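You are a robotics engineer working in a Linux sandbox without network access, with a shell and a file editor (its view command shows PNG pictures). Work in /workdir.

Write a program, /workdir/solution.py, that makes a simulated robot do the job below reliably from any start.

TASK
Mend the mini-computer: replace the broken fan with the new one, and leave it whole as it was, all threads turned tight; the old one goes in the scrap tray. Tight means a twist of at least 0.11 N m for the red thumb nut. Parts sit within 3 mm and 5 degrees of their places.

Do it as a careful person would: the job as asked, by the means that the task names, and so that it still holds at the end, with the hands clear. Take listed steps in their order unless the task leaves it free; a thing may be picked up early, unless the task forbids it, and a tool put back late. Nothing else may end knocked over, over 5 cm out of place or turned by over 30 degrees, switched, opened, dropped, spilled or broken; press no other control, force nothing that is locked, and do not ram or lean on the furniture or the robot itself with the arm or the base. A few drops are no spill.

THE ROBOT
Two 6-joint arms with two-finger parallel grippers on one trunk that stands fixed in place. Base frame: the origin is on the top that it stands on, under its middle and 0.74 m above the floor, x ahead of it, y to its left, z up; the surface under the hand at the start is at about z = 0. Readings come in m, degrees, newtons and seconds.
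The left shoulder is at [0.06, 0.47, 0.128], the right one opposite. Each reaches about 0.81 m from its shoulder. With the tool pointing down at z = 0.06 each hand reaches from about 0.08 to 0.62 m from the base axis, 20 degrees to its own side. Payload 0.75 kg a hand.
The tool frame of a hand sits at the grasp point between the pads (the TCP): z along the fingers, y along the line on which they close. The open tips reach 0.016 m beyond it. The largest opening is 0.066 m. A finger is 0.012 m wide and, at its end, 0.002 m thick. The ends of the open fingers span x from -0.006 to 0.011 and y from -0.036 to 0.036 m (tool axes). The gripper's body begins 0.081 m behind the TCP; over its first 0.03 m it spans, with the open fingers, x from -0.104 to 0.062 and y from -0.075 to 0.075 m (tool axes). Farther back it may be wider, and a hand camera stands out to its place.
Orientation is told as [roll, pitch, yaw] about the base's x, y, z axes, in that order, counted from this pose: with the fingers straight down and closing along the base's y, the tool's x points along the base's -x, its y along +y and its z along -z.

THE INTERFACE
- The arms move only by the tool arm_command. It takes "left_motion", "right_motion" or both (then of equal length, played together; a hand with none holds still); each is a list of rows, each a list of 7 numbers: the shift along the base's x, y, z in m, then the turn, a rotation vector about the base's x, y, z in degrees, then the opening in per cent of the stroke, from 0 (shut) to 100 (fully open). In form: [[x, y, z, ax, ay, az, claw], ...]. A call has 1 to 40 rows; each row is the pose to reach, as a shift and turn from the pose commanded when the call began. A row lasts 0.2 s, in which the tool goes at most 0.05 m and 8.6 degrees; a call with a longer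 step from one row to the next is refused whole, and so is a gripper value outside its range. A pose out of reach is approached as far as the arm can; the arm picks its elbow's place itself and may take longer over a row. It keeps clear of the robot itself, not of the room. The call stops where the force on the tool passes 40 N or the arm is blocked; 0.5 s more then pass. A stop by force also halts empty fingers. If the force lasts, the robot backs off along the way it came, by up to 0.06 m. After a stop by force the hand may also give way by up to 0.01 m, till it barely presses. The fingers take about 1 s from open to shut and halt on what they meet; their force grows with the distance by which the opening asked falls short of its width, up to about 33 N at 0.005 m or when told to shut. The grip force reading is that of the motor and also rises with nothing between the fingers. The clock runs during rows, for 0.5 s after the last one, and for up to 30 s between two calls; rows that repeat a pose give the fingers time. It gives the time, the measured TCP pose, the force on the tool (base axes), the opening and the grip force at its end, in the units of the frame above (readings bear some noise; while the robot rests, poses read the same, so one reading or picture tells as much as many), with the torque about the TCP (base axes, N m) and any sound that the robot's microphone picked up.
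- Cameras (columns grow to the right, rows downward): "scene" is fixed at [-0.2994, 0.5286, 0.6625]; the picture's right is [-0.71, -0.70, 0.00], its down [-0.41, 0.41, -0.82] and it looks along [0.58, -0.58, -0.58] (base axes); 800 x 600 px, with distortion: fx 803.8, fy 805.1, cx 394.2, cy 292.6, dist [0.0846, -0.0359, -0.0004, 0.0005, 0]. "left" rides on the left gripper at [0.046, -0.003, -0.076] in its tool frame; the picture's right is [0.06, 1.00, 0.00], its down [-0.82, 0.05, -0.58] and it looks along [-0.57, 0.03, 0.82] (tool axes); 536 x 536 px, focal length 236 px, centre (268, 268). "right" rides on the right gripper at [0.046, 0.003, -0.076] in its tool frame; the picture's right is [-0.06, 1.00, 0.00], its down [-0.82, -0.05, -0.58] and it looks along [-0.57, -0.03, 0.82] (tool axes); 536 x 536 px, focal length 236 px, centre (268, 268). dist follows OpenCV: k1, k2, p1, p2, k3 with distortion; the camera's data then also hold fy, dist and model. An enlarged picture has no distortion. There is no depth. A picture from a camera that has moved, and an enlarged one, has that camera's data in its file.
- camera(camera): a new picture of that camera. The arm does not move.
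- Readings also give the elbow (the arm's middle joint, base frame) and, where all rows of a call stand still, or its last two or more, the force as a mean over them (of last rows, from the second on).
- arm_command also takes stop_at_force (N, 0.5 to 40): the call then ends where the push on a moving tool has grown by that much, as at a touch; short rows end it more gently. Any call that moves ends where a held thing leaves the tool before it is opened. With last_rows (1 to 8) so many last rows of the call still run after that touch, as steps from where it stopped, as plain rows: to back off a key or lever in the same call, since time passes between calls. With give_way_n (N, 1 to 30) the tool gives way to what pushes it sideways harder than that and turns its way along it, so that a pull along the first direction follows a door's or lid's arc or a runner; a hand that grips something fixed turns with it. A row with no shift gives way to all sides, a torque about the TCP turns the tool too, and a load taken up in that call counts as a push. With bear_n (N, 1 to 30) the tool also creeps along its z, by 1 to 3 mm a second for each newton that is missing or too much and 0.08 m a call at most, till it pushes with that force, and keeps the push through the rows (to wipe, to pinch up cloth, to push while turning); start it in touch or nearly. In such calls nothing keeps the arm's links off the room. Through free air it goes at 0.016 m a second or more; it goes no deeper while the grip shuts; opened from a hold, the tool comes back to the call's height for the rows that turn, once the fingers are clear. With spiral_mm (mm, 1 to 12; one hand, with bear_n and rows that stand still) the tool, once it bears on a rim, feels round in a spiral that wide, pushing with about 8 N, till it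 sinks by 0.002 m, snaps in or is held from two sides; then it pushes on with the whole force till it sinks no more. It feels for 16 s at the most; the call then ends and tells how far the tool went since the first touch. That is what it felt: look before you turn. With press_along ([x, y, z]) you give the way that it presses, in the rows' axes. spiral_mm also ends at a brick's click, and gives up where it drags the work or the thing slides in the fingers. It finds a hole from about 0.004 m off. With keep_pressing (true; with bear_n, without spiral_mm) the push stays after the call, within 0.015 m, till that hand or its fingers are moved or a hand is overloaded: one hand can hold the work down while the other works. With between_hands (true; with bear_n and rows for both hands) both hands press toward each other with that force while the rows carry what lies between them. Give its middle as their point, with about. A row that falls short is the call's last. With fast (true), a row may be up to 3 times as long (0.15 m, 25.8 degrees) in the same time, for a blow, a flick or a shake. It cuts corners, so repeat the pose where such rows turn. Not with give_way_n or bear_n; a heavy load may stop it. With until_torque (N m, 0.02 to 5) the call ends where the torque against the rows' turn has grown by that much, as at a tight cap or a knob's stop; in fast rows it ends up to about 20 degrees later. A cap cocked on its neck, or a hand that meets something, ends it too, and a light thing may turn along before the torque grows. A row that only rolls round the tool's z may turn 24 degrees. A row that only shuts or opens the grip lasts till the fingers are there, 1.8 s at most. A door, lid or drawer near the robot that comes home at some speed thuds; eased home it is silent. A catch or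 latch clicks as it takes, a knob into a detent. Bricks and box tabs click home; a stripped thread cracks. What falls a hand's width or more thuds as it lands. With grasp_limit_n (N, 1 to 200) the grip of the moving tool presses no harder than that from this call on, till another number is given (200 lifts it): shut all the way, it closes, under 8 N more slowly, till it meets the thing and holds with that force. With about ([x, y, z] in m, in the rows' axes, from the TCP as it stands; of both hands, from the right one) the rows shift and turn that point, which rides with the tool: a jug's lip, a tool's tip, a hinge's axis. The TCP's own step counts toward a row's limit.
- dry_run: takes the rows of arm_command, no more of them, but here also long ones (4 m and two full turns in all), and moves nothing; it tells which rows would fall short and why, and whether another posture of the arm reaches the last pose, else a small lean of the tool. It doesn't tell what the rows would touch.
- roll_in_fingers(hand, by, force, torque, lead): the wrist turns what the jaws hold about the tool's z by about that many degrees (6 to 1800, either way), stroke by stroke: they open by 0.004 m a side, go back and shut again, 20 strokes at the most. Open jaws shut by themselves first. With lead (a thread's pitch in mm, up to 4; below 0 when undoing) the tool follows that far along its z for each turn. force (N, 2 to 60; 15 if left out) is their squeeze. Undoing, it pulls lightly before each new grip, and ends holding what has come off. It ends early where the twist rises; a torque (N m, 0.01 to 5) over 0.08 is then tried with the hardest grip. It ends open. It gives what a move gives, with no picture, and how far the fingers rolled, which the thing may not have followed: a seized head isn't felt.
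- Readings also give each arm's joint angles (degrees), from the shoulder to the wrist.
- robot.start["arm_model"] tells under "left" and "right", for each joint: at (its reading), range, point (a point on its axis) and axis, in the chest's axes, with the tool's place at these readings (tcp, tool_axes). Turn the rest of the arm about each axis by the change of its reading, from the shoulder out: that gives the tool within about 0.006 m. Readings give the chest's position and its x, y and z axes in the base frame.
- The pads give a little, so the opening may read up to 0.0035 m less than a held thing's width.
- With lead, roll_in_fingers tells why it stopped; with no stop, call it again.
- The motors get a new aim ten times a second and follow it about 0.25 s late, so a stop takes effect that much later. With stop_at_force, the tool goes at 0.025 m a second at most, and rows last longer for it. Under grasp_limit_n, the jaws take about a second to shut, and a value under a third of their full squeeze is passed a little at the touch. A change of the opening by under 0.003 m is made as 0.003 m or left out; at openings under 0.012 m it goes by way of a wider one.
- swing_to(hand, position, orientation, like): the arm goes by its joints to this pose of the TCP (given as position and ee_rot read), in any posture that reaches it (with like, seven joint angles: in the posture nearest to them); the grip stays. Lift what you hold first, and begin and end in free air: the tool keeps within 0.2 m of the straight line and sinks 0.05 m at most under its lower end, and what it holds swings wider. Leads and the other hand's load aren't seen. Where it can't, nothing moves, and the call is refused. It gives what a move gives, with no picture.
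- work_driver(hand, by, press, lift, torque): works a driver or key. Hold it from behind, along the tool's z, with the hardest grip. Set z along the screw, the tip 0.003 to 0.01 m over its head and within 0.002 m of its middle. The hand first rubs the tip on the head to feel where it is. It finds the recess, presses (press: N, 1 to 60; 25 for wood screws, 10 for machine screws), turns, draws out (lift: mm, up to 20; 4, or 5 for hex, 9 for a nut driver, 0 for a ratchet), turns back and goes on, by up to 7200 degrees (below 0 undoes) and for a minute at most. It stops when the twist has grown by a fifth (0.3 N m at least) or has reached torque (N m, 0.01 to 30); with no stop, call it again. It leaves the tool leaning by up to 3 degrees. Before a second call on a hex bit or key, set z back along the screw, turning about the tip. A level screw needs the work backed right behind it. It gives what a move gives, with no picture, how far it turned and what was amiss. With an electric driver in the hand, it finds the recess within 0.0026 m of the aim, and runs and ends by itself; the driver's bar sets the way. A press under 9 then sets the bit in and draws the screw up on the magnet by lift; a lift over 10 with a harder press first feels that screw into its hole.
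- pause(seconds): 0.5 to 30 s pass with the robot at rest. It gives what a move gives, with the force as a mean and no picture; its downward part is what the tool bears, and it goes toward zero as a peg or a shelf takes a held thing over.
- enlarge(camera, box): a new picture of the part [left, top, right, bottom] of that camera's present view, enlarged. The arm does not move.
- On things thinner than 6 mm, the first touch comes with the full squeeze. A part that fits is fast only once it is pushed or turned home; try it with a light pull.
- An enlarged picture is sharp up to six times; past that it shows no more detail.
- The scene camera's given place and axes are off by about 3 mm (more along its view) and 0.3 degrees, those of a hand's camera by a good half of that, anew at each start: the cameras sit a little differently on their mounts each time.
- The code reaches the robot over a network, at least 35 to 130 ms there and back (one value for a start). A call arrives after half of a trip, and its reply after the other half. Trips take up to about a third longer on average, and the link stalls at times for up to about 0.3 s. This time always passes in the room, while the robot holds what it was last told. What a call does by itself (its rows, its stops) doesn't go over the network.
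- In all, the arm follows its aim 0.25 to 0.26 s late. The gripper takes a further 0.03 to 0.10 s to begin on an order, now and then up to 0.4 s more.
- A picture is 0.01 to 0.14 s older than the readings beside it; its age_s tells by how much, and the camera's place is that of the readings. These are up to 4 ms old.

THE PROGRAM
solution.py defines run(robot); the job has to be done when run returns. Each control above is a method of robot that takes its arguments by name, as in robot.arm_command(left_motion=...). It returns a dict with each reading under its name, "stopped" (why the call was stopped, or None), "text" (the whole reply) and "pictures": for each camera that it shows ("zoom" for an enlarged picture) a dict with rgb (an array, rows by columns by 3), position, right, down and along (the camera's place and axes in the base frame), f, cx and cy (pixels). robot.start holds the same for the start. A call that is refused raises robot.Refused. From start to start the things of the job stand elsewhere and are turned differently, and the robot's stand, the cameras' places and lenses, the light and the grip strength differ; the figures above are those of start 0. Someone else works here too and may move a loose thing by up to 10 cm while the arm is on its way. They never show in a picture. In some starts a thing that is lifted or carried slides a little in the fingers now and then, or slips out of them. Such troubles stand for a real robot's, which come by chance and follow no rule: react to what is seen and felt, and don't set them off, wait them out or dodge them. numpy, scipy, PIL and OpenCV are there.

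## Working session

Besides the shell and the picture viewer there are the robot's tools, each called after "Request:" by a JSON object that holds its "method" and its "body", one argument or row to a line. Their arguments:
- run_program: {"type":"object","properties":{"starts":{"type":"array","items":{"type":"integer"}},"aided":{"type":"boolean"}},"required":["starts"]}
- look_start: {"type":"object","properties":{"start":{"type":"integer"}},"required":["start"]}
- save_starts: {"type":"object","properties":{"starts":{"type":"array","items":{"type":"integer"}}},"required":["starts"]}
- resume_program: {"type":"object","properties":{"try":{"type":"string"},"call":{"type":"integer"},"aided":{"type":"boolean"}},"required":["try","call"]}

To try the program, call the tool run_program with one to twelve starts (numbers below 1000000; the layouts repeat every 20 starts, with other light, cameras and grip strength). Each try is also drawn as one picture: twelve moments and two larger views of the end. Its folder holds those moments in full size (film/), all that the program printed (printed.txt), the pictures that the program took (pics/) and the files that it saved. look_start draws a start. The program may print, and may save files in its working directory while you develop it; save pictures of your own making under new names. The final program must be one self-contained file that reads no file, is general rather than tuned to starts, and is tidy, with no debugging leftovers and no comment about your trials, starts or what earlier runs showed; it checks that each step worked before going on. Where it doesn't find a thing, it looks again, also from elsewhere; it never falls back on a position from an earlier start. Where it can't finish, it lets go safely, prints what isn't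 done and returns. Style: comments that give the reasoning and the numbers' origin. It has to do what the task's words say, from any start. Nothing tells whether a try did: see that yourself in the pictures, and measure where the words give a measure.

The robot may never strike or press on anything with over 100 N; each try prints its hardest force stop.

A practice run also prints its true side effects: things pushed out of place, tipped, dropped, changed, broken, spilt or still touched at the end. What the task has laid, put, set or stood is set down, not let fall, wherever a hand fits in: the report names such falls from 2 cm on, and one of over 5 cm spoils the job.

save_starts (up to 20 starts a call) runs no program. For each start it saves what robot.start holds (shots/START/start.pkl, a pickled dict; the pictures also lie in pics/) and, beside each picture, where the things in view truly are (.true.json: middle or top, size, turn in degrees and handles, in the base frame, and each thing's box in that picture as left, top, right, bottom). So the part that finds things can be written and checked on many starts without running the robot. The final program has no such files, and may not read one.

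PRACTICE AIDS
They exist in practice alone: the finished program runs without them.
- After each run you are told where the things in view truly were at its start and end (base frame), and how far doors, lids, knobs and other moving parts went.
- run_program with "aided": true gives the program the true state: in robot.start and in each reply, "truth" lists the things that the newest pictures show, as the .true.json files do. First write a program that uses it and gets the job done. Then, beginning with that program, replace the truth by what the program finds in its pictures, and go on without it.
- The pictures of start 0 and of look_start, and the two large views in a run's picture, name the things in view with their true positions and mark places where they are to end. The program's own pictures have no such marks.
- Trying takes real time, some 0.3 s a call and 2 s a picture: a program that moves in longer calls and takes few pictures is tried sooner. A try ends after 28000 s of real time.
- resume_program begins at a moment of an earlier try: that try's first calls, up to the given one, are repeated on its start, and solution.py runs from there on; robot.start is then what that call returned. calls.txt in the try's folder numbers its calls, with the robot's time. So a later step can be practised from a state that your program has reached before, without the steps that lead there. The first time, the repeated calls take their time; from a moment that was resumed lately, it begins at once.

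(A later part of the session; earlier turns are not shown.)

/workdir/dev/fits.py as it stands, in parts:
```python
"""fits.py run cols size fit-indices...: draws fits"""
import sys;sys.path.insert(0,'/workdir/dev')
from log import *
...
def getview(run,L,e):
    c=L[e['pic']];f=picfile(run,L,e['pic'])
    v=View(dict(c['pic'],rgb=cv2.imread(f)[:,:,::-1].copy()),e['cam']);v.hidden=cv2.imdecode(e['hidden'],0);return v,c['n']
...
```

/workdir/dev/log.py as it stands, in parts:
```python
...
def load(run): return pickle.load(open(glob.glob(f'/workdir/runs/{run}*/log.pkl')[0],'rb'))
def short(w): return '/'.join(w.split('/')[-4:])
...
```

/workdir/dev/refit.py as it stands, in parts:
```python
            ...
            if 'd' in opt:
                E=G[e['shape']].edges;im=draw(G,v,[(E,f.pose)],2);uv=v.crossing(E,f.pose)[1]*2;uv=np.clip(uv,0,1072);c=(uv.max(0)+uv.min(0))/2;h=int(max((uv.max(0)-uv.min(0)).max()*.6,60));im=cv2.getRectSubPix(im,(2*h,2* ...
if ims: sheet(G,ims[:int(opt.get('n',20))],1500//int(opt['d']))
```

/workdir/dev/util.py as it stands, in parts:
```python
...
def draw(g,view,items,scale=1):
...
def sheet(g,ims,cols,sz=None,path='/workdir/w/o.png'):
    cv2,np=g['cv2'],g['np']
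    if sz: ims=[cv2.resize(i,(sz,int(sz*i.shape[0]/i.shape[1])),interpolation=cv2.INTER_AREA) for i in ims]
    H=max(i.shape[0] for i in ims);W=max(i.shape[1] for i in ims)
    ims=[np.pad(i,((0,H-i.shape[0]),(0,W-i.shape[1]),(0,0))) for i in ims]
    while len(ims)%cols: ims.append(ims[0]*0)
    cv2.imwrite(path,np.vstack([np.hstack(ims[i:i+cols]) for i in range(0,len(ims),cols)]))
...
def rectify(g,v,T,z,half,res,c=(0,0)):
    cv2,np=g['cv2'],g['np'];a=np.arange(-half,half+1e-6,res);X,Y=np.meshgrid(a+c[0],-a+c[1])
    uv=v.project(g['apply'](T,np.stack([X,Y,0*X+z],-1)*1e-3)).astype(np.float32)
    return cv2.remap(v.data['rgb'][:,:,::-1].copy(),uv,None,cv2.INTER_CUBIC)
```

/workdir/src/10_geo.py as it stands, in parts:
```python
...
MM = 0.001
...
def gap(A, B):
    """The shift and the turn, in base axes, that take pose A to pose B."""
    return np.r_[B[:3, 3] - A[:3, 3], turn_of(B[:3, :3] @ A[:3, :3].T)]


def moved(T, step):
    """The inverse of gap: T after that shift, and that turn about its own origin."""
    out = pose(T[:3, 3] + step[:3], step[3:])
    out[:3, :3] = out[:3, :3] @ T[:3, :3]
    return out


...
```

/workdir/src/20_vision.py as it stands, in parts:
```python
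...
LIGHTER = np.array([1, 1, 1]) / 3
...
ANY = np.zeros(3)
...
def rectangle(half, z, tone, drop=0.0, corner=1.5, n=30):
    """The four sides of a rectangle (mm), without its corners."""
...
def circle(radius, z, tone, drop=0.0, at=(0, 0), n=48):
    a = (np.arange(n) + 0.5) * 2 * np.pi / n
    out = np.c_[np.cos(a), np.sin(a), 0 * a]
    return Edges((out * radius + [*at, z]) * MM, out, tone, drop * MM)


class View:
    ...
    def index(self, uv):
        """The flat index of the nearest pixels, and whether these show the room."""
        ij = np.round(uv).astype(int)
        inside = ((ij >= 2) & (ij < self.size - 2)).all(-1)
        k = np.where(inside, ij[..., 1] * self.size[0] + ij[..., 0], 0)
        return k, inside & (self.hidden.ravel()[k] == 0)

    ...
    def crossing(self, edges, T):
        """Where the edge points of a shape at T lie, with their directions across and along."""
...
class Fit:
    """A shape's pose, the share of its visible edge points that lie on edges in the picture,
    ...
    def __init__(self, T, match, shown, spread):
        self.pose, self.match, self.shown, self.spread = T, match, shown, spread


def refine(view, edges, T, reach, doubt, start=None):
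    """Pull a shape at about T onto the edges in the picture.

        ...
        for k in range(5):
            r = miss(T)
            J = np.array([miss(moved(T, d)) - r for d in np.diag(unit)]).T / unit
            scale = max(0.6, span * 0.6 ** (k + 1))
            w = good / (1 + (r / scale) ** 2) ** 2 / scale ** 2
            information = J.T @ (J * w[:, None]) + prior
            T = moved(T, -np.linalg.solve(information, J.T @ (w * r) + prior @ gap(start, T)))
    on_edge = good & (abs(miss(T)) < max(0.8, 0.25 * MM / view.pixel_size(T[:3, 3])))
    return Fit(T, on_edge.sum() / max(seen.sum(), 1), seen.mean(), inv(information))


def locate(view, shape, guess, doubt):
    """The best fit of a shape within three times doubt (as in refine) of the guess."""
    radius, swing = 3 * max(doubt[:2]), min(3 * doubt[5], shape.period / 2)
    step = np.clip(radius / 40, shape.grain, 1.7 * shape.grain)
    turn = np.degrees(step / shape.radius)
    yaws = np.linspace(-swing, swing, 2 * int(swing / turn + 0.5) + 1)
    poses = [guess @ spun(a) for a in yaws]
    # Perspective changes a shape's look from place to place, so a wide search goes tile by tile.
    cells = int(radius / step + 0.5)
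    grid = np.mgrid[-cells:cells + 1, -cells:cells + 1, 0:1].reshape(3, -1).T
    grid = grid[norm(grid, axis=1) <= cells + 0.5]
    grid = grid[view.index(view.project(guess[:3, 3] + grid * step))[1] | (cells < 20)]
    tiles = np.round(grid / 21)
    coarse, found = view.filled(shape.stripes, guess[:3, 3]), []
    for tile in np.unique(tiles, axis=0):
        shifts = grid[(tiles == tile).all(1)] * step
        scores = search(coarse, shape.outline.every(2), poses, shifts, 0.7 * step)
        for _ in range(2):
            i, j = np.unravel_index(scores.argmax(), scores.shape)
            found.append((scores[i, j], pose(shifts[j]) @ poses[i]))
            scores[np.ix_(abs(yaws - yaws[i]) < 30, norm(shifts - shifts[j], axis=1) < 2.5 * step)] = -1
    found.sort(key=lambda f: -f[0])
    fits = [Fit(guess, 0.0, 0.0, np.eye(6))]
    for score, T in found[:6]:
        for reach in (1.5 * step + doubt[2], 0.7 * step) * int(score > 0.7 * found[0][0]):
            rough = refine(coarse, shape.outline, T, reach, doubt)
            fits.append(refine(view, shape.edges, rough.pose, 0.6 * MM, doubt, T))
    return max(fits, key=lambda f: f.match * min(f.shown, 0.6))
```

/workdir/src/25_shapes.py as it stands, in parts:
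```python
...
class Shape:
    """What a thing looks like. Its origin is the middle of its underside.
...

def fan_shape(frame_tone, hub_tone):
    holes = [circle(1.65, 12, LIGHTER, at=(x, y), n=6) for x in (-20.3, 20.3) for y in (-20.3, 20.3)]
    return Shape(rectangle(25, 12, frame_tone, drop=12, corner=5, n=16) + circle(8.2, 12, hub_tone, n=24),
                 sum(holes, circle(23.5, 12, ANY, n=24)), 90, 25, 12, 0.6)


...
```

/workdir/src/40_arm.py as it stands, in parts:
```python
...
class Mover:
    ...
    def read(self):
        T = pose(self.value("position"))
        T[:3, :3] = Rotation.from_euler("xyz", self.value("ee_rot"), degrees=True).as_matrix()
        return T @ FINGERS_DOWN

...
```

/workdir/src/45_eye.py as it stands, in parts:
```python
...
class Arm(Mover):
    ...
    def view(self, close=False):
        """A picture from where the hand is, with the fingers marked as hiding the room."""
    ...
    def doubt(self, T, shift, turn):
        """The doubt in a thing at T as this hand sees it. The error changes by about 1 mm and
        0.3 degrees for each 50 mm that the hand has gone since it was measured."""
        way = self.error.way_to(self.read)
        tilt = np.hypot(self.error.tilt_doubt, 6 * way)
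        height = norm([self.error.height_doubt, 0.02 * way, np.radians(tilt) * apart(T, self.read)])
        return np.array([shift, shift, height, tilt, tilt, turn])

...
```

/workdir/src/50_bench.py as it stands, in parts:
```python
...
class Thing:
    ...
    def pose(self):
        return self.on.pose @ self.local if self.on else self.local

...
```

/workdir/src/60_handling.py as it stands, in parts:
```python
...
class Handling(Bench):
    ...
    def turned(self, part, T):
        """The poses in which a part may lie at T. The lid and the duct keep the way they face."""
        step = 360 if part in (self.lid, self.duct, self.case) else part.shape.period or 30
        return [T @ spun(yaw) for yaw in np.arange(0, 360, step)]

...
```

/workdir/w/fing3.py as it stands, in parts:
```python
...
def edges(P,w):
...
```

```bash
cd /workdir; for s in 0 5 7; do python3 dev/log.py 018_start$s -b | tr '\n' ';' | sed 's/ t[0-9]* / /g' | cut -c1-1200; echo; done; python3 dev/log.py 018_start0 260 -f | cut -c1-150
```

```text
1 look_around/_s;10 unscrew/find_room;13 unscrew/come_over_nut;112 unscrew/lift;115 unscrew/set_down;129 unscrew/find_room;135 unscrew/come_over_nut;234 unscrew/lift;237 unscrew/set_down;250 put_aside/find_room;256 put_aside/take;269 put_aside/set_down;283 put_aside/find_room;288 put_aside/take;300 put_aside/set_down;315 scrap_old_fan/fetch;333 scrap_old_fan/travel;336 scrap_old_fan/look;337 scrap_old_fan/set_down;347 fit/fetch;364 fit/enter;   367 MISHAP fit/enter/look/picture/inspect_load ('the new fan sits badly in the fingers',);368 recover/set_down;   380 MISHAP recover/set_down/look/__init__ ("the new fan isn't where it was",);381 go_home/travel;

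1 look_around/_s;10 unscrew/find_room;13 unscrew/come_over_nut;113 unscrew/lift;116 unscrew/set_down;130 unscrew/find_room;136 unscrew/come_over_nut;241 unscrew/lift;244 unscrew/set_down;257 put_aside/find_room;263 put_aside/take;276 put_aside/set_down;291 put_aside/find_room;296 put_aside/take;   301 MISHAP put_aside/take/approach/look/__init__ ("the case isn't where it was",);302 recover/_s;308 put_aside/find_room;311 put_aside/take;   316 MISHAP put_aside/take/approach/look/__init__ ("the case isn't where it was",);317 go_home/travel;

1 look_around/_s;10 unscrew/find_room;13 unscrew/come_over_nut;127 unscrew/lift;130 unscrew/set_down;145 unscrew/find_room;150 unscrew/come_over_nut;241 unscrew/lift;244 unscrew/set_down;257 put_aside/find_room;263 put_aside/take;280 put_aside/set_down;294 put_aside/find_room;299 put_aside/take;312 put_aside/set_down;326 scrap_old_fan/fetch;   340 MISHAP scrap_old_fan/fetch/take/shut_on ("the fingers didn't shut on the broken fan",);341 recover/_s;347 scrap_old_fan/fetch;   375 MISHAP scrap_old_fan/fetch/set_down/look/__init__ ("the broken fan isn't where it was",);376 go_home/travel;

   261 fit#314 t_aside/take/approach/look LID (185.9 75.0 42.0 y-59.9 t0.1) d [0.0, -0.3, -0.0, 0.1, -0.0, -0.0] m1.00 s0.77
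   268 fit#322 /lift/picture/inspect_load LID (184.1 79.0 55.9 y-59.9 t0.8) d [0.2, 0.5, -0.1, -0.1, -0.1, -0.0] m0.98 s0.68
   272 fit#327 _down/picture/inspect_load LID (294.9 254.2 19.8 y-60.0 t0.1) d [0.0, 0.0, 0.1, -0.0, 0.0, -0.0] m0.99 s0.68
   282 fit#338 put_aside/set_down/look LID (294.1 254.3 0.2 y-59.9 t0.1) d [-1.3, -0.4, 0.2, -0.1, 0.0, 0.0] m1.00 s0.80
   291 fit#349 t_aside/take/approach/look CASE (186.1 75.5 0.7 y-59.9 t0.1) d [0.3, 0.5, 0.7, 0.1, -0.1, -0.0] m0.78 s0.82
   293 fit#352 t_aside/take/approach/look CASE (185.7 75.3 -0.2 y-59.9 t0.2) d [-0.2, -0.1, -0.2, -0.2, -0.2, 0.1] m0.65 s0.70
   299 fit#359 /lift/picture/inspect_load DUCT (186.2 75.0 49.2 y-59.7 t1.2) d [0.2, -0.2, -0.2, 0.6, 0.3, -0.0] m0.81 s0.78
   299 fit#360 put_aside/take/lift CASE (185.7 75.7 0.1 y-59.8 t0.1) d [0.1, 0.1, -3.9, -0.1, 0.1, 0.1] m0.77 s0.49
   303 fit#365 _down/picture/inspect_load DUCT (138.9 242.2 17.8 y-60.1 t0.7) d [-0.0, -0.0, -0.2, -0.0, 0.0, -0.1] m0.78 s0.78
   314 fit#377 put_aside/set_down/look CASE (179.1 74.5 -1.5 y-59.8 t0.5) d [-6.4, -1.0, -1.5, 0.5, 0.0, 0.1] m0.74 s0.75
   314 fit#378 put_aside/set_down/look DUCT (139.2 238.6 -1.6 y-59.7 t0.0) d [-0.1, -1.1, -1.6, -0.0, 0.0, 0.3] m0.82 s1.00
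   321 fit#386 fetch/take/approach/look CASE (195.7 69.1 -0.4 y-59.1 t2.5) d [10.2, -6.4, -0.4, -2.3, -1.1, 0.8] m0.74 s0.81
   323 fit#389 fetch/take/approach/look CASE (193.9 72.6 -0.0 y-59.0 t0.2) d [0.1, -0.2, -0.0, 0.1, -0.2, 0.1] m0.61 s0.69
   332 fit#399 /lift/picture/inspect_load OLD_FAN (194.1 72.4 44.4 y-59.4 t0.2) d [-0.5, -0.3, 2.5, 0.1, 0.0, -0.3] m0.79 s0.84
   332 fit#400 ap_old_fan/fetch/take/lift CASE (193.8 71.9 0.3 y-58.9 t0.3) d [0.0, -0.6, -3.7, 0.3, 0.1, 0.1] m0.65 s0.47
   336 fit#405 /look/picture/inspect_load OLD_FAN (270.6 -114.4 53.2 y-90.8 t0.2) d [0.1, -0.0, -0.2, 0.1, -0.0, 0.6] m0.85 s0.85
   336 fit#406 scrap_old_fan/look TRAY (275.5 -121.4 0.1 y-92.4 t2.7) d [5.1, -8.2, 0.1, -2.6, -0.5, -1.0] m1.00 s0.53
   338 fit#409 _down/picture/inspect_load OLD_FAN (276.1 -118.0 25.2 y-92.2 t0.1) d [-0.1, 0.1, 0.5, 0.2, -0.1, 0.1] m0.84 s0.84
   346 fit#418 crap_old_fan/set_down/look CASE (193.7 72.5 0.0 y-59.0 t0.0) d [0.0, 0.0, 0.0, 0.0, 0.0, 0.0] m0.00 s0.00
   346 fit#419 crap_old_fan/set_down/look TRAY (275.2 -117.3 -0.1 y-92.4 t0.3) d [0.3, 0.7, -0.1, 0.2, -0.3, 0.1] m1.00 s0.75
   346 fit#420 crap_old_fan/set_down/look OLD_FAN (276.7 -116.6 4.3 y-92.5 t0.0) d [0.7, 0.7, 0.3, 0.0, 0.0, -0.3] m0.82 s1.00
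   355 fit#430 fetch/take/approach/look CASE (186.1 84.4 -2.2 y-59.6 t0.3) d [-7.6, 12.0, -2.2, -0.3, 0.0, -0.6] m0.70 s1.00
   355 fit#431 fetch/take/approach/look NEW_FAN (381.9 17.2 0.2 y-27.8 t0.0) d [-2.1, -0.9, 0.2, -0.0, -0.0, -3.0] m0.68 s1.00
   357 fit#434 fetch/take/approach/look NEW_FAN (382.2 17.1 0.3 y-27.7 t0.0) d [0.3, -0.1, 0.3, -0.0, -0.0, 0.1] m0.78 s1.00
   363 fit#441 /lift/picture/inspect_load NEW_FAN (381.4 20.1 10.1 y-27.4 t1.0) d [1.3, -0.7, 0.1, -0.0, -0.3, 0.2] m0.75 s0.86
   367 fit#446 /look/picture/inspect_load NEW_FAN (193.1 75.1 54.5 y30.5 t0.6) d [1.1, 0.9, -0.4, -0.0, 0.2, -0.6] m0.21 s0.85
   367 fit#447 /look/picture/inspect_load NEW_FAN (192.3 76.4 54.2 y25.7 t1.5) d [0.3, 2.2, -0.7, 0.5, 1.0, -5.4] m0.34 s0.86
   367 MISHAP fit/enter/look/picture/inspect_load ('the new fan sits badly in the fingers',)
   371 fit#453 _down/picture/inspect_load NEW_FAN (400.9 160.7 21.4 y30.7 t0.4) d [-0.2, -0.1, -0.1, -0.1, 0.0, -0.1] m0.77 s0.86
   380 fit#463 recover/set_down/look CASE (182.0 83.9 -1.5 y-59.9 t0.3) d [-11.8, 11.4, -1.5, 0.2, -0.2, -0.9] m0.74 s0.97
   380 fit#464 recover/set_down/look NEW_FAN (406.1 159.8 -0.2 y31.3 t0.0) d [1.1, 1.2, -0.2, 0.0, 0.0, 0.1] m0.43 s1.00
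   380 fit#465 recover/set_down/look NEW_FAN (406.1 159.8 -0.2 y31.3 t0.0) d [1.1, 1.2, -0.2, 0.0, 0.0, 0.1] m0.43 s1.00
   380 MISHAP recover/set_down/look/__init__ ("the new fan isn't where it was",)
```

```bash
cd /workdir; python3 dev/log.py 018_start5 290 -f | cut -c1-150;  python3 dev/log.py 018_start7 298 -f | cut -c1-150; cat > w/v2.py <<'E'
import sys;sys.path.insert(0,'/workdir/dev')
from fits import *
# usage: v2.py size cols run:i,i run:i ... ; crops round the shape; -r repeats the fit; -n no marks
ims=[];sz=int(sys.argv[1]);cols=int(sys.argv[2])
for a in [x for x in sys.argv[3:] if x[0]!='-']:
    run,ii=a.split(':');L=load(run)
    for i in map(int,ii.split(',')):
        e=L[i];v,n=getview(run,L,e);E=G[e['shape']].edges;T,m=e['pose'],e['match']
        if '-r' in sys.argv: f=locate(v,G[e['shape']],e['guess'],e['doubt']);T,m=f.pose,f.match
        im=draw(G,v,[] if '-n' in sys.argv else [(E,T)],3);uv=np.clip(v.crossing(E,T)[1],0,v.size)*3;c=(uv.max(0)+uv.min(0))/2;h=int(max((uv.max(0)-uv.min(0)).max()*.58,100))
        if '-w' in sys.argv: c,h=v.size*1.5,int(v.size[0]*1.5)
        im=cv2.resize(cv2.getRectSubPix(im,(2*h,2*h),tuple(map(float,c))),(sz,sz),interpolation=cv2.INTER_AREA);cv2.putText(im,f"{run[-3:]}#{i} m{m:.2f}",(4,14),0,.45,(0,255,255));ims.append(im)
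sheet(G,ims,cols)
E
```

```text
   290 fit#346 put_aside/set_down/look LID (283.4 365.2 -0.1 y94.0 t2.5) d [-3.4, -4.4, -0.1, -1.5, 2.0, -0.6] m1.00 s0.79
   299 fit#357 t_aside/take/approach/look CASE (245.8 175.1 0.3 y94.5 t0.1) d [-1.0, -0.7, 0.3, -0.1, 0.1, -0.2] m0.76 s0.82
   301 fit#360 t_aside/take/approach/look CASE (246.3 175.6 -0.1 y94.8 t0.1) d [0.3, 0.4, -0.1, 0.1, -0.1, 0.2] m0.57 s0.77
   301 fit#361 t_aside/take/approach/look CASE (246.3 175.6 -0.1 y94.8 t0.2) d [0.3, 0.4, -0.1, 0.1, -0.1, 0.2] m0.58 s0.77
   301 MISHAP put_aside/take/approach/look/__init__ ("the case isn't where it was",)
   307 fit#369 recover/_s/survey/find CASE (240.5 172.3 -7.0 y91.2 t0.9) d [-39.5, 112.3, -7.0, -0.8, 0.3, -3.3] m0.57 s1.00
   314 fit#379 t_aside/take/approach/look CASE (245.8 175.6 -0.5 y94.6 t0.1) d [5.3, 3.3, -0.5, -0.1, -0.0, 3.4] m0.75 s0.84
   316 fit#382 t_aside/take/approach/look CASE (246.5 175.7 0.5 y94.8 t0.2) d [0.8, -0.1, 0.5, 0.2, -0.1, 0.2] m0.58 s0.74
   316 fit#383 t_aside/take/approach/look CASE (246.5 175.7 0.5 y94.8 t0.2) d [0.8, -0.1, 0.5, 0.2, -0.0, 0.2] m0.59 s0.74
   316 MISHAP put_aside/take/approach/look/__init__ ("the case isn't where it was",)
   302 fit#360 t_aside/take/approach/look CASE (392.4 154.6 0.6 y-83.3 t0.3) d [0.7, -0.4, 0.6, -0.1, -0.3, 0.2] m0.79 s0.83
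   304 fit#363 t_aside/take/approach/look CASE (391.3 154.6 -0.2 y-83.5 t0.3) d [-0.6, -0.2, -0.2, -0.3, -0.0, -0.2] m0.64 s0.73
   311 fit#371 /lift/picture/inspect_load DUCT (391.6 155.3 50.5 y-83.5 t1.6) d [-0.1, 0.7, -0.0, 1.1, 0.5, 0.0] m0.73 s0.77
   311 fit#372 put_aside/take/lift CASE (391.5 154.7 -0.1 y-83.5 t0.2) d [0.2, -0.3, -4.1, -0.1, 0.2, -0.0] m0.77 s0.52
   315 fit#377 _down/picture/inspect_load DUCT (140.1 179.4 18.7 y-83.3 t0.2) d [-0.0, -0.2, -0.2, -0.2, -0.0, 0.3] m0.68 s0.77
   325 fit#388 put_aside/set_down/look DUCT (141.5 176.7 -1.1 y-83.6 t0.0) d [1.0, -0.9, -1.1, -0.0, 0.0, -0.4] m0.83 s1.00
   334 fit#399 fetch/take/approach/look CASE (392.0 155.0 -0.1 y-83.3 t0.2) d [0.8, 0.0, -0.1, 0.2, -0.1, 0.1] m0.78 s0.82
   336 fit#402 fetch/take/approach/look CASE (391.5 154.5 0.1 y-83.5 t0.2) d [-0.5, -0.2, 0.1, -0.2, -0.0, -0.1] m0.75 s0.64
   340 MISHAP scrap_old_fan/fetch/take/shut_on ("the fingers didn't shut on the broken fan",)
   353 fit#423 fetch/take/approach/look CASE (392.1 154.9 0.0 y-83.3 t0.2) d [0.6, 0.3, 0.0, 0.2, 0.0, 0.1] m0.78 s0.81
   355 fit#426 fetch/take/approach/look CASE (391.3 154.4 -0.1 y-83.5 t0.2) d [-0.9, -0.3, -0.1, -0.2, -0.0, -0.1] m0.75 s0.63
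   361 fit#433 /lift/picture/inspect_load OLD_FAN (391.7 153.5 42.0 y-84.0 t0.6) d [-0.0, 0.0, -0.3, 0.3, 0.1, -0.6] m0.74 s0.85
   361 fit#434 ap_old_fan/fetch/take/lift CASE (391.3 154.4 0.1 y-83.5 t0.1) d [0.0, -0.2, -3.9, -0.0, 0.1, -0.0] m0.78 s0.46
   365 fit#439 _down/picture/inspect_load OLD_FAN (130.4 3.0 18.6 y-82.5 t0.7) d [-0.4, 2.5, -0.1, -0.5, -0.2, 0.9] m0.34 s0.86
   365 fit#440 _down/picture/inspect_load OLD_FAN (130.8 0.7 18.9 y-83.0 t0.2) d [-0.0, 0.2, 0.2, -0.1, 0.1, 0.4] m0.89 s0.84
   375 fit#451 ld_fan/fetch/set_down/look CASE (391.3 154.6 0.0 y-83.5 t0.0) d [0.0, 0.0, 0.0, 0.0, 0.0, 0.0] m0.00 s0.00
   375 fit#452 ld_fan/fetch/set_down/look TRAY (292.9 -118.7 -0.8 y29.2 t0.1) d [7.8, -19.5, -0.8, 0.0, -0.1, -1.9] m0.97 s0.28
   375 fit#453 ld_fan/fetch/set_down/look OLD_FAN (130.6 -3.6 -2.8 y-78.1 t0.0) d [0.3, -2.6, -2.8, -0.0, 0.0, 5.6] m0.35 s1.00
   375 fit#454 ld_fan/fetch/set_down/look OLD_FAN (130.5 -5.0 -1.9 y-83.5 t0.0) d [0.2, -3.9, -1.9, 0.0, -0.0, 0.1] m0.57 s1.00
   375 MISHAP scrap_old_fan/fetch/set_down/look/__init__ ("the broken fan isn't where it was",)
```

```bash
cd /workdir; python3 w/v2.py 380 4 018_start5:357,360 018_start7:402,439,453,454 018_start0:446,441,464,453,431,420
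```

```text
(no output)
```

View /workdir/w/o.png

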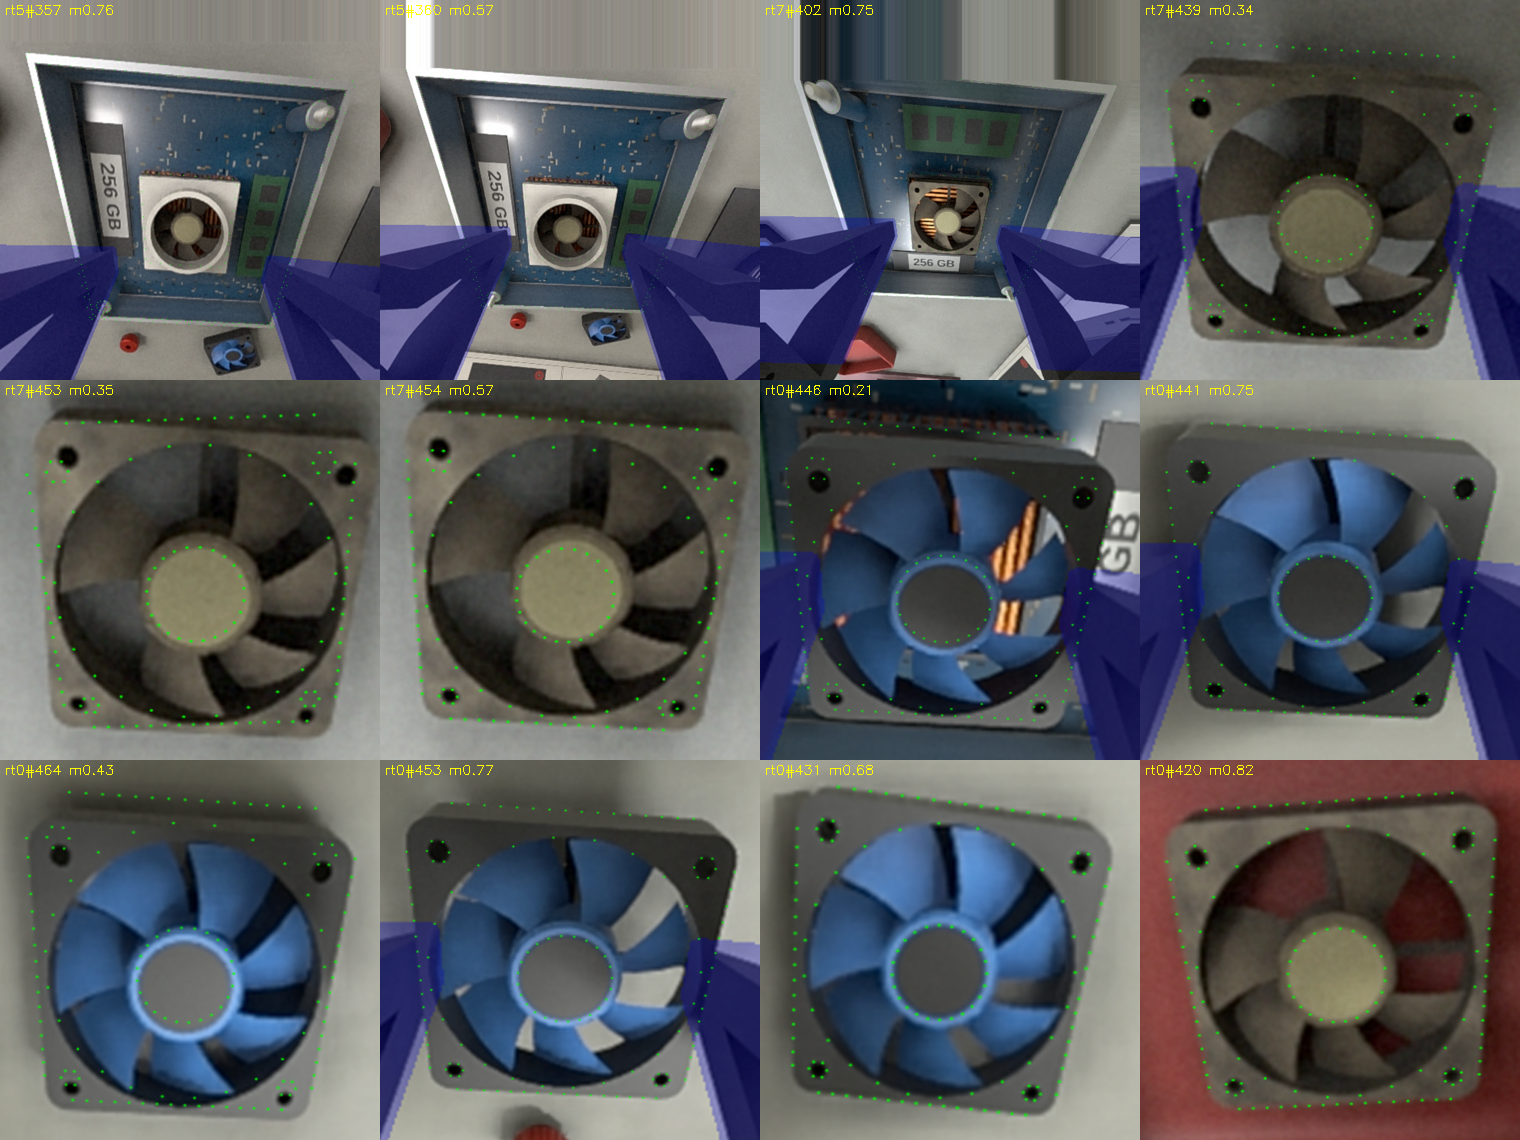

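```bash
cd /workdir; python3 dev/log.py 018_start7 335 375 | grep -v "fit#" | cut -c1-130 | grep -v "go_home"; python3 dev/log.py 018_start0 322 346 | grep -v "fit#" | cut -c1-130
```

```text
335 t402 fetch/take/approach/travel l 2 (392.3 152.2 68.0 y-83.2 t2.1) F [1, -1, 3] Tz -0.02 w65.9   
337 t404 scrap_old_fan/fetch/take/settle l 1 (390.8 153.2 60.7 y-83.5 t2.4) F [0, -1, 2] Tz 0.04 w65.9   
338 t405 scrap_old_fan/fetch/take/settle l 2 (391.0 152.6 45.7 y-83.5 t2.2) F [1, -1, 2] Tz 0.01 w65.9   
339 t406 fetch/take/shut_on/set_fingers l 1 (391.5 153.9 44.0 y-83.6 t2.1) F [1, 0, 2] Tz -0.08 w55.4   
340 t407 fetch/take/shut_on/set_fingers l 1 (391.4 154.0 43.8 y-83.2 t2.1) F [0, 0, 2] Tz 0.01 w65.9   
   340 MISHAP scrap_old_fan/fetch/take/shut_on ("the fingers didn't shut on the broken fan",)
350 t415 fetch/take/approach/set_fingers l 1 (295.6 426.2 251.6 y0.4 t2.4) F [4, -1, 2] Tz 0.00 w65.9   
351 t418 fetch/take/approach/travel l 11 (390.6 147.7 182.5 y-83.8 t2.4) F [-4, 6, -2] Tz -0.01 w65.9   
352 t419 fetch/take/approach/travel l 3 (392.8 152.0 94.4 y-83.1 t2.5) F [0, 0, 2] Tz 0.02 w65.9   
354 t420 fetch/take/approach/travel l 1 (392.4 152.3 67.4 y-83.0 t2.4) F [1, 0, 2] Tz 0.02 w65.9   
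356 t421 scrap_old_fan/fetch/take/settle l 1 (390.9 152.3 60.4 y-83.4 t2.2) F [1, -1, 2] Tz -0.01 w65.9   
357 t422 scrap_old_fan/fetch/take/settle l 2 (392.1 152.3 47.6 y-83.5 t2.1) F [0, -1, 2] Tz 0.03 w65.9   
358 t424 fetch/take/shut_on/set_fingers l 1 (391.6 152.9 46.1 y-83.5 t2.1) F [0, -1, 6] Tz 0.02 w48.8   
359 t425 scrap_old_fan/fetch/take/lift l 3 (391.9 153.0 52.3 y-83.5 t2.1) F [0, 0, -4] Tz 0.01 w48.8   
360 t426 scrap_old_fan/fetch/take/lift l 2 (392.0 152.9 64.2 y-83.4 t2.1) F [0, 0, -4] Tz 0.01 w48.8   
362 t427 crap_old_fan/fetch/set_down/travel l 1 (392.1 153.0 90.3 y-83.4 t2.1) F [0, 0, -2] Tz 0.02 w48.8   
363 t430 crap_old_fan/fetch/set_down/travel l 11 (129.1 -1.3 92.7 y-83.1 t1.9) F [-1, 7, -2] Tz 0.03 w48.8   
364 t431 crap_old_fan/fetch/set_down/travel l 2 (131.1 -0.3 42.1 y-82.8 t2.2) F [-1, -2, 2] Tz 0.01 w48.8   
366 t432 scrap_old_fan/fetch/set_down l 1 (131.4 -1.8 34.2 y-83.4 t2.3) F [0, 6, 0] Tz 0.06 w48.8   
367 t433 scrap_old_fan/fetch/set_down/lower l 1 (131.3 -2.5 32.7 y-83.3 t2.3) F [1, -6, -1] Tz 0.01 w48.8   
368 t434 scrap_old_fan/fetch/set_down/lower l 1 (130.8 -1.5 29.0 y-83.3 t2.4) F [0, -1, 1] Tz -0.01 w48.8   
369 t435 scrap_old_fan/fetch/set_down/lower l 1 (130.7 -1.5 27.0 y-83.3 t2.4) F [0, -1, 1] Tz -0.02 w48.8   
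370 t436 scrap_old_fan/fetch/set_down/lower l 1 (130.6 -2.3 25.2 y-83.4 t2.2) F [0, 0, 5] Tz -0.04 w48.8   
371 t436 scrap_old_fan/fetch/set_down/lower l 1 (130.5 -2.8 25.0 y-83.5 t2.2) F [0, 0, 13] Tz -0.06 w48.8   
372 t437 fetch/set_down/let_go/relax l 1 (130.6 -3.0 25.0 y-83.5 t2.0) F [0, -3, 1] Tz 0.02 w48.8   
373 t438 fetch/set_down/let_go/set_fingers l 1 (130.9 -2.9 25.1 y-83.5 t2.1) F [0, -3, 0] Tz 0.00 w63.8   
374 t440 crap_old_fan/fetch/set_down/let_go l 3 (131.7 -3.0 53.8 y-83.3 t2.2) F [-1, -1, -4] Tz 0.00 w63.8   
   375 MISHAP scrap_old_fan/fetch/set_down/look/__init__ ("the broken fan isn't where it was",)
322 t394 fetch/take/approach/travel r 1 (195.5 72.3 67.7 y30.9 t2.4) F [1, 1, 2] Tz -0.05 w66.0   
324 t396 scrap_old_fan/fetch/take/settle r 1 (196.0 73.3 58.3 y30.9 t2.6) F [0, -1, 1] Tz -0.01 w66.0   
325 t397 scrap_old_fan/fetch/take/settle r 2 (196.3 75.0 45.6 y31.0 t2.4) F [1, 3, 2] Tz -0.01 w66.0   
326 t397 scrap_old_fan/fetch/take/settle r 1 (196.6 73.0 39.2 y31.0 t2.8) F [3, 14, 0] Tz -0.01 w66.0   
327 t398 scrap_old_fan/fetch/take/settle r 1 (195.6 73.5 42.7 y31.0 t2.5) F [1, 3, -3] Tz 0.01 w66.0   
328 t399 scrap_old_fan/fetch/take/settle r 1 (195.8 73.7 44.3 y31.0 t2.4) F [2, 4, -3] Tz -0.01 w66.0   
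329 t401 fetch/take/shut_on/set_fingers r 1 (195.6 73.8 47.3 y31.0 t2.6) F [1, 1, -2] Tz 0.02 w48.8   
330 t402 scrap_old_fan/fetch/take/lift r 3 (195.5 73.5 54.0 y30.9 t2.7) F [0, -1, -3] Tz 0.02 w48.8   
331 t403 scrap_old_fan/fetch/take/lift r 2 (195.5 74.1 65.0 y30.9 t2.8) F [0, 0, -4] Tz 0.02 w48.8   
333 t404 scrap_old_fan/travel r 1 (196.0 75.1 92.7 y30.9 t2.6) F [-2, -8, -3] Tz 0.03 w48.8   
334 t407 scrap_old_fan/travel r 9 (273.4 -110.6 92.6 y-1.3 t0.7) F [4, 6, -1] Tz 0.07 w48.8   
335 t408 scrap_old_fan/travel r 1 (272.9 -114.1 75.2 y-1.2 t0.5) F [0, 1, 2] Tz 0.00 w48.8   
337 t409 scrap_old_fan/set_down/travel r 2 (278.8 -118.3 46.3 y-2.6 t3.1) F [0, 1, 2] Tz 0.01 w48.8   
339 t410 scrap_old_fan/set_down r 2 (278.7 -118.5 30.2 y-3.1 t3.0) F [0, 0, 3] Tz -0.01 w48.8   
340 t411 scrap_old_fan/set_down/lower r 1 (278.5 -118.3 26.7 y-3.0 t3.2) F [0, -1, 1] Tz -0.04 w48.8   
341 t412 scrap_old_fan/set_down/lower r 1 (278.7 -118.0 25.5 y-3.0 t3.1) F [1, 2, 6] Tz -0.02 w48.8   
342 t413 scrap_old_fan/set_down/lower r 1 (279.0 -117.4 25.3 y-2.6 t2.9) F [0, -1, 12] Tz 0.01 w48.8   
343 t414 crap_old_fan/set_down/let_go/relax r 1 (279.1 -117.1 25.3 y-2.6 t2.8) F [0, 1, 2] Tz -0.06 w48.8   
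344 t415 ld_fan/set_down/let_go/set_fingers r 1 (279.4 -117.5 25.4 y-2.5 t3.0) F [0, 2, -1] Tz 0.00 w63.7   
345 t416 scrap_old_fan/set_down/let_go r 4 (279.3 -118.0 54.8 y-2.6 t3.2) F [0, 0, -4] Tz 0.04 w63.7   
```

```bash
cd /workdir; python3 - <<'E'
s=open('src/20_vision.py').read()
old=s[s.index("    fits = [Fit(guess, 0.0"):]
new='''    fits = [refine(view, shape.edges, guess, 0.6 * MM, doubt)] if radius < 0.03 else []
    for score, T in found[:6]:
        for reach in (1.5 * step + doubt[2], 0.7 * step) * int(score > 0.7 * found[0][0]):
            rough = refine(coarse, shape.outline, T, reach, doubt)
            fits.append(refine(view, shape.edges, rough.pose, 0.6 * MM, doubt, T))
    best = max(fits or [Fit(guess, 0.0, 0.0, np.eye(6))], key=Fit.worth)
    # A fit may have caught only some of its edges. Its neighbours are tried: nearer or farther,
    # aside, tilted and turned.
    sight = best.pose[:3, 3] - view.pose[:3, 3]
    hops = np.diag(np.minimum(1.5 * np.array(doubt), [1.5 * MM, 1.5 * MM, 3 * MM, 3, 3, 4]))
    hops[2, :2] = sight[:2] / sight[2] * hops[2, 2]
    for _ in range(3):
        if best.match > 0.9 or best.match < 0.15:
            break
        start = moved(best.pose, np.r_[0, 0, gap(best.pose, guess)[2:5], 0])
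        hop = max((refine(view, shape.edges, moved(best.pose, h), 1.5 * MM, doubt, start)
                   for h in (*hops, *-hops)), key=Fit.worth)
        if hop.worth() < 1.03 * best.worth():
            break
        best = hop
    return best
'''
s=s.replace(old,new)
s=s.replace('''        self.pose, self.match, self.shown, self.spread = T, match, shown, spread
''','''        self.pose, self.match, self.shown, self.spread = T, match, shown, spread

    def worth(self):
        return self.match * min(self.shown, 0.6)
''')
s=s.replace("    return Fit(T, on_edge.sum()","    refine.last = on_edge, seen\n    return Fit(T, on_edge.sum()")
open('src/20_vision.py','w').write(s)
s=open('src/25_shapes.py').read()
old=s[s.index("def fan_shape"):s.index("STUDS =")]
new='''def fan_shape(frame_tone, label_tone):
    """A fan is known by its hub's label and its four screw holes, whatever it lies on."""
    holes = [circle(1.65, 12, LIGHTER, at=(x, y), n=8) for x in (-20.3, 20.3) for y in (-20.3, 20.3)]
    return Shape(sum(holes, rectangle(25, 12, frame_tone, corner=5, n=8) + circle(8.2, 12, label_tone, n=32)),
                 circle(23.5, 12, ANY, n=32), 90, 25, 12, 0.6)


'''
s=s.replace(old,new)
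open('src/25_shapes.py','w').write(s)
E
cat > dev/bench.py <<'E'
"""bench.py shape runs... [-k=trials] [-w=where] [-d=size]: refits from the logged and from perturbed guesses"""
import sys;sys.path.insert(0,'/workdir/dev')
from fits import *
import time
a=[x for x in sys.argv[1:] if x[0]!='-'];opt=dict(x[1:].split('=') for x in sys.argv[1:] if x[0]=='-');ims=[];rng=np.random.default_rng(0);S=G[a[0]+'_SHAPE'];on=[];N=0;bad=0
runs=[d.split('/')[-1] for r in a[1:] for d in sorted(glob.glob(f'/workdir/runs/{r}*'))]
for run in runs:
    L=load(run);seen=set()
    for i,e in enumerate(L):
        if e['kind']=='fit' and e['shape']==a[0]+'_SHAPE' and opt.get('w','') in e['where'] and e['pic'] not in seen and 'find' not in e['where'] and e['match']<float(opt.get('m',9)):
            N+=1
            if N%int(opt.get('e',1)): continue
            seen.add(e['pic']);v,n=getview(run,L,e);t=time.time();f=locate(v,S,e['guess'],e['doubt']);t=time.time()-t
            fs=[locate(v,S,moved(f.pose,rng.normal(size=6).clip(-2,2)*e['doubt']),e['doubt']) for k in range(int(opt.get('k',3)))]
            b=max([f]+fs,key=Fit.worth);refine(v,S.edges,b.pose,.3e-3,e['doubt']);on.append(refine.last)
            err=[norm(gap(b.pose,x.pose)[:2])*1e3 for x in [f]+fs];bad+=sum(x>1.5 for x in err)
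            if 'q' not in opt or max(err)>1.5 or f.match<S.sure+.1: print(run,'#%d'%i,short(e['where'])[-18:],'m%.2f->'%e['match'],' '.join('%.2f'%x.match for x in [f]+fs),'s%.2f'%b.shown,'err',np.round(err,1),'dz %.1f'%(gap(e['guess'],f.pose)[2]*1e3),'%.1fs'%t)
            if 'd' in opt:
                E=S.edges;im=draw(G,v,[(E,f.pose)],2);uv=v.crossing(E,f.pose)[1]*2;uv=np.clip(uv,0,1072);c=(uv.max(0)+uv.min(0))/2;h=int(max((uv.max(0)-uv.min(0)).max()*.6,60));im=cv2.getRectSubPix(im,(2*h,2*h),tuple(map(float,c)));im=cv2.resize(im,(int(opt['d']),)*2,interpolation=cv2.INTER_AREA);cv2.putText(im,f"{run[-3:]}#{i} m{f.match:.2f}",(4,14),0,.45,(0,255,255));ims.append(im)
if ims: sheet(G,ims[:int(opt.get('n',20))],1500//int(opt['d']))
on=np.array(on);g=int(opt.get('g',8));r=on[:,0].sum(0),on[:,1].sum(0);print(len(on),'pictures, bad',bad,'by group',[int(100*r[0][k:k+g].sum()/max(r[1][k:k+g].sum(),1)) for k in range(0,len(r[0]),g)])
E
python3 dev/bench.py NEW_FAN 018; python3 dev/bench.py OLD_FAN 018; python3 dev/bench.py DUCT 018; python3 dev/bench.py CASE 018 -k=1 -g=12
```

```text
018_start0 #431 take/approach/look m0.68-> 0.60 0.59 0.60 0.59 s1.00 err [0.  0.  0.1 0.2] dz -0.5 0.3s
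018_start0 #434 take/approach/look m0.78-> 0.70 0.69 0.68 0.68 s1.00 err [0. 0. 0. 0.] dz -0.1 0.3s
018_start0 #441 cture/inspect_load m0.75-> 0.71 0.65 0.70 0.69 s0.89 err [0.  0.1 0.  0.1] dz -0.3 0.3s
018_start0 #446 cture/inspect_load m0.21-> 0.68 0.67 0.67 0.67 s0.89 err [0.  0.  0.1 0.2] dz -0.4 0.3s
018_start0 #453 cture/inspect_load m0.77-> 0.77 0.77 0.78 0.75 s0.89 err [0.1 0.1 0.  0.1] dz -0.3 0.2s
018_start0 #464 over/set_down/look m0.43-> 0.75 0.76 0.76 0.76 s1.00 err [0.  0.  0.1 0.1] dz -0.8 0.4s
6 pictures, bad 0 by group [39, 61, 83, 97, 60, 0, 18, 72, 66, 85, 79, 89, 73, 93, 95, 95]
018_start0 #399 cture/inspect_load m0.79-> 0.79 0.82 0.78 0.78 s0.89 err [0.1 0.  0.1 0.1] dz 1.8 0.3s
018_start0 #405 cture/inspect_load m0.85-> 0.89 0.84 0.85 0.85 s0.89 err [0.  0.2 0.2 0. ] dz -0.2 0.2s
018_start0 #409 cture/inspect_load m0.84-> 0.82 0.78 0.78 0.82 s0.89 err [0.1 0.3 0.3 0. ] dz 0.1 0.4s
018_start0 #420 _fan/set_down/look m0.82-> 0.74 0.69 0.64 0.66 s1.00 err [0.  0.  0.1 0.1] dz 0.3 0.2s
018_start7 #433 cture/inspect_load m0.74-> 0.88 0.86 0.87 0.90 s0.89 err [0.1 0.2 0.1 0. ] dz -0.3 0.2s
018_start7 #439 cture/inspect_load m0.34-> 0.87 0.86 0.87 0.89 s0.89 err [0.2 0.  0.1 0. ] dz 0.1 0.2s
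018_start7 #453 etch/set_down/look m0.35-> 0.91 0.91 0.89 0.92 s1.00 err [0.  0.  0.1 0. ] dz 2.1 0.1s
7 pictures, bad 0 by group [86, 93, 79, 100, 80, 80, 100, 100, 66, 78, 55, 80, 96, 95, 67, 77]
018_start0 #359 cture/inspect_load m0.81-> 0.81 0.80 0.81 0.80 s0.78 err [0. 0. 0. 0.] dz -0.2 0.2s
018_start0 #365 cture/inspect_load m0.78-> 0.78 0.76 0.74 0.78 s0.78 err [0.  0.  0.1 0. ] dz -0.2 0.2s
018_start0 #378 side/set_down/look m0.82-> 0.82 0.82 0.82 0.82 s1.00 err [0.  0.  0.  0.1] dz -1.6 0.3s
018_start7 #371 cture/inspect_load m0.73-> 0.73 0.74 0.73 0.76 s0.78 err [0.1 0.1 0.1 0. ] dz -0.0 0.2s
018_start7 #377 cture/inspect_load m0.68-> 0.69 0.73 0.71 0.69 s0.77 err [0.1 0.  0.  0.1] dz -0.2 0.2s
018_start7 #388 side/set_down/look m0.83-> 0.83 0.84 0.84 0.83 s1.00 err [0. 0. 0. 0.] dz -1.1 0.2s
6 pictures, bad 0 by group [37, 39, 88, 95, 64, 62, 90, 95, 100, 95, 100, 100, 69, 95, 55]
018_start0 #349 take/approach/look m0.78-> 0.78 0.78 s0.82 err [0. 0.] dz 0.7 0.4s
018_start0 #352 take/approach/look m0.65-> 0.65 0.65 s0.70 err [0. 0.] dz -0.2 0.3s
018_start0 #360 ut_aside/take/lift m0.77-> 0.81 0.63 s0.49 err [0.  6.6] dz -3.8 0.5s
018_start0 #377 side/set_down/look m0.74-> 0.74 0.73 s0.75 err [0. 0.] dz -1.5 0.4s
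018_start0 #386 take/approach/look m0.74-> 0.74 0.74 s0.81 err [0. 0.] dz -0.4 0.4s
018_start0 #389 take/approach/look m0.61-> 0.61 0.61 s0.69 err [0. 0.] dz -0.0 0.3s
018_start0 #400 an/fetch/take/lift m0.65-> 0.65 0.64 s0.47 err [0. 0.] dz -3.7 0.4s
018_start0 #418 _fan/set_down/look m0.00-> 0.00 0.00 s0.00 err [ 0.  12.4] dz 0.0 0.2s
018_start0 #430 take/approach/look m0.70-> 0.70 0.71 s1.00 err [0. 0.] dz -2.2 0.3s
018_start0 #463 over/set_down/look m0.74-> 0.74 0.74 s0.97 err [0.  0.1] dz -1.5 0.3s
018_start5 #357 take/approach/look m0.76-> 0.76 0.75 s0.82 err [0. 0.] dz 0.3 0.4s
018_start5 #360 take/approach/look m0.57-> 0.58 0.58 s0.76 err [0.1 0. ] dz -0.1 0.3s
018_start5 #379 take/approach/look m0.75-> 0.75 0.75 s0.84 err [0. 0.] dz -0.5 0.4s
018_start5 #382 take/approach/look m0.58-> 0.58 0.60 s0.74 err [0. 0.] dz 0.5 0.3s
018_start7 #360 take/approach/look m0.79-> 0.79 0.79 s0.84 err [0. 0.] dz 0.6 0.3s
018_start7 #363 take/approach/look m0.64-> 0.64 0.65 s0.73 err [0. 0.] dz -0.2 0.3s
018_start7 #372 ut_aside/take/lift m0.77-> 0.77 0.78 s0.52 err [0. 0.] dz -4.1 0.3s
018_start7 #399 take/approach/look m0.78-> 0.79 0.79 s0.82 err [0. 0.] dz -0.1 0.3s
018_start7 #402 take/approach/look m0.75-> 0.75 0.75 s0.64 err [0. 0.] dz 0.1 0.3s
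018_start7 #423 take/approach/look m0.78-> 0.78 0.77 s0.81 err [0. 0.] dz 0.0 0.3s
018_start7 #426 take/approach/look m0.75-> 0.75 0.76 s0.63 err [0. 0.] dz -0.1 0.3s
018_start7 #434 an/fetch/take/lift m0.78-> 0.78 0.77 s0.46 err [0. 0.] dz -3.9 0.3s
018_start7 #451 etch/set_down/look m0.00-> 0.00 0.00 s0.00 err [ 0. 11.] dz 0.0 0.2s
23 pictures, bad 3 by group [100, 100, 91, 100, 98, 91, 91, 95, 98, 98, 88, 71, 58, 60, 83, 21, 21, 14, 40, 40]
```

```bash
cd /workdir; cat > w/v3.py <<'E'
import sys;sys.path.insert(0,'/workdir/dev')
from fits import *
ims=[]
for run,i in(('018_start0',430),('018_start0',463),('018_start0',400),('018_start7',434)):
    L=load(run);e=L[i];v,n=getview(run,L,e);ims.append(draw(G,v,[])); 
L=load('018_start0');e=L[446];v,n=getview('018_start0',L,e);ims.append(draw(G,v,[]))
e=L[430];v,n=getview('018_start0',L,e);ims.append(rectify(G,v,e['pose'],27.5,75,.28))
sheet(G,ims,3,500)
E
python3 w/v3.py; ls runs/00[5-9]* runs/01[01]* | head -30 | tr '\n' ' '; sed -n 1,30p w/vt.py | cut -c1-220
```

```text
runs/005_start0: calls.txt film film.png fit1.png log.pkl pics printed.txt solution.py state.pkl  runs/006_start0: calls.txt film film.png fit9.png log.pkl pics printed.txt solution.py state.pkl  runs/007_start0: calls.txt film film.png fit1.png log.pkl pics printed.txt import sys,time;sys.path.insert(0,'dev')
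from util import *
load_src(globals(),'30');G=globals()
st=pickle.load(open('shots/0/start.pkl','rb'))
p=st['pictures']['left'];M=inv(readpose(G,st,'left'))@View.told_pose(p)
F=refine(View(p,M),finger_edges(.066),np.eye(4),6*MM,[2*MM]*3+[.2]*3).pose
def view(e):
    r=readpose(G,e['r'],'left');tool=moved(r,np.array([.0008,.0004,.0004,.16,-.42,3.07]))
    v=View(e['pic'],tool@inv(F)@inv(r)@View.told_pose(e['pic']))
    for b in finger_bodies(e['r']['left_grip_width']): v.hide(apply(tool,b))
    return v
L={r:pickle.load(open(f'runs/{r}_start0/log.pkl','rb')) for r in('005','006','007','008','010','011')}
W=flat(.188,.079,0,-63);up=lambda z:raised(W,z*MM)
J=[('008',0,LID_SHAPE,up(42)),('008',2,LID_SHAPE,up(42)),('008',7,LID_SHAPE,flat(.41,.259,0,-63)),('008',7,NUT_SHAPE,flat(.301,.299,0,0)),
('008',8,CASE_SHAPE,W),('008',9,CASE_SHAPE,W),('008',9,DUCT_SHAPE,up(32)),('008',12,DUCT_SHAPE,up(32)),('008',16,DUCT_SHAPE,flat(.231,.251,0,-62)),
('008',18,OLD_FAN_SHAPE,up(24)),('010',0,OLD_FAN_SHAPE,up(24)),('011',0,OLD_FAN_SHAPE,flat(.128,.242,0,-63)),('011',4,CASE_SHAPE,W),('011',6,CASE_SHAPE,W),('011',8,CASE_SHAPE,W),
('011',13,NEW_FAN_SHAPE,flat(.384,.017,0,65)),('011',15,NEW_FAN_SHAPE,flat(.384,.017,0,65)),('011',8,TRAY_SHAPE,flat(.27,-.114,0,88)),('011',16,DUCT_SHAPE,flat(.231,.251,0,-62)),('011',18,DUCT_SHAPE,flat(.231,.251,0,-62)
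ims=[]
for run,i,S,T in J:
    v=view(L[run][i]);t=time.time();f=locate(v,S,moved(T,np.array([.012,-.01,0,0,0,10])),[.01,.01,.002,1,1,10])
    print(run,i,'%.2f %.2f %.2fs'%(f.match,f.shown,time.time()-t),gap(T,f.pose)*[1e3,1e3,1e3,1,1,1],np.sqrt(np.diag(f.spread))*[1e3,1e3,1e3,1,1,1])
    im=draw(G,v,[(S.edges,f.pose)],2);uv=v.project(apply(f.pose,S.edges.point))*2;c=(uv.min(0)+uv.max(0))/2;h=min(536,np.ptp(uv,axis=0).max()*.58);c=np.clip(c,h,1072-h)
    ims.append(im[int(c[1]-h):int(c[1]+h),int(c[0]-h):int(c[0]+h)])
sheet(G,ims,5,380)
```

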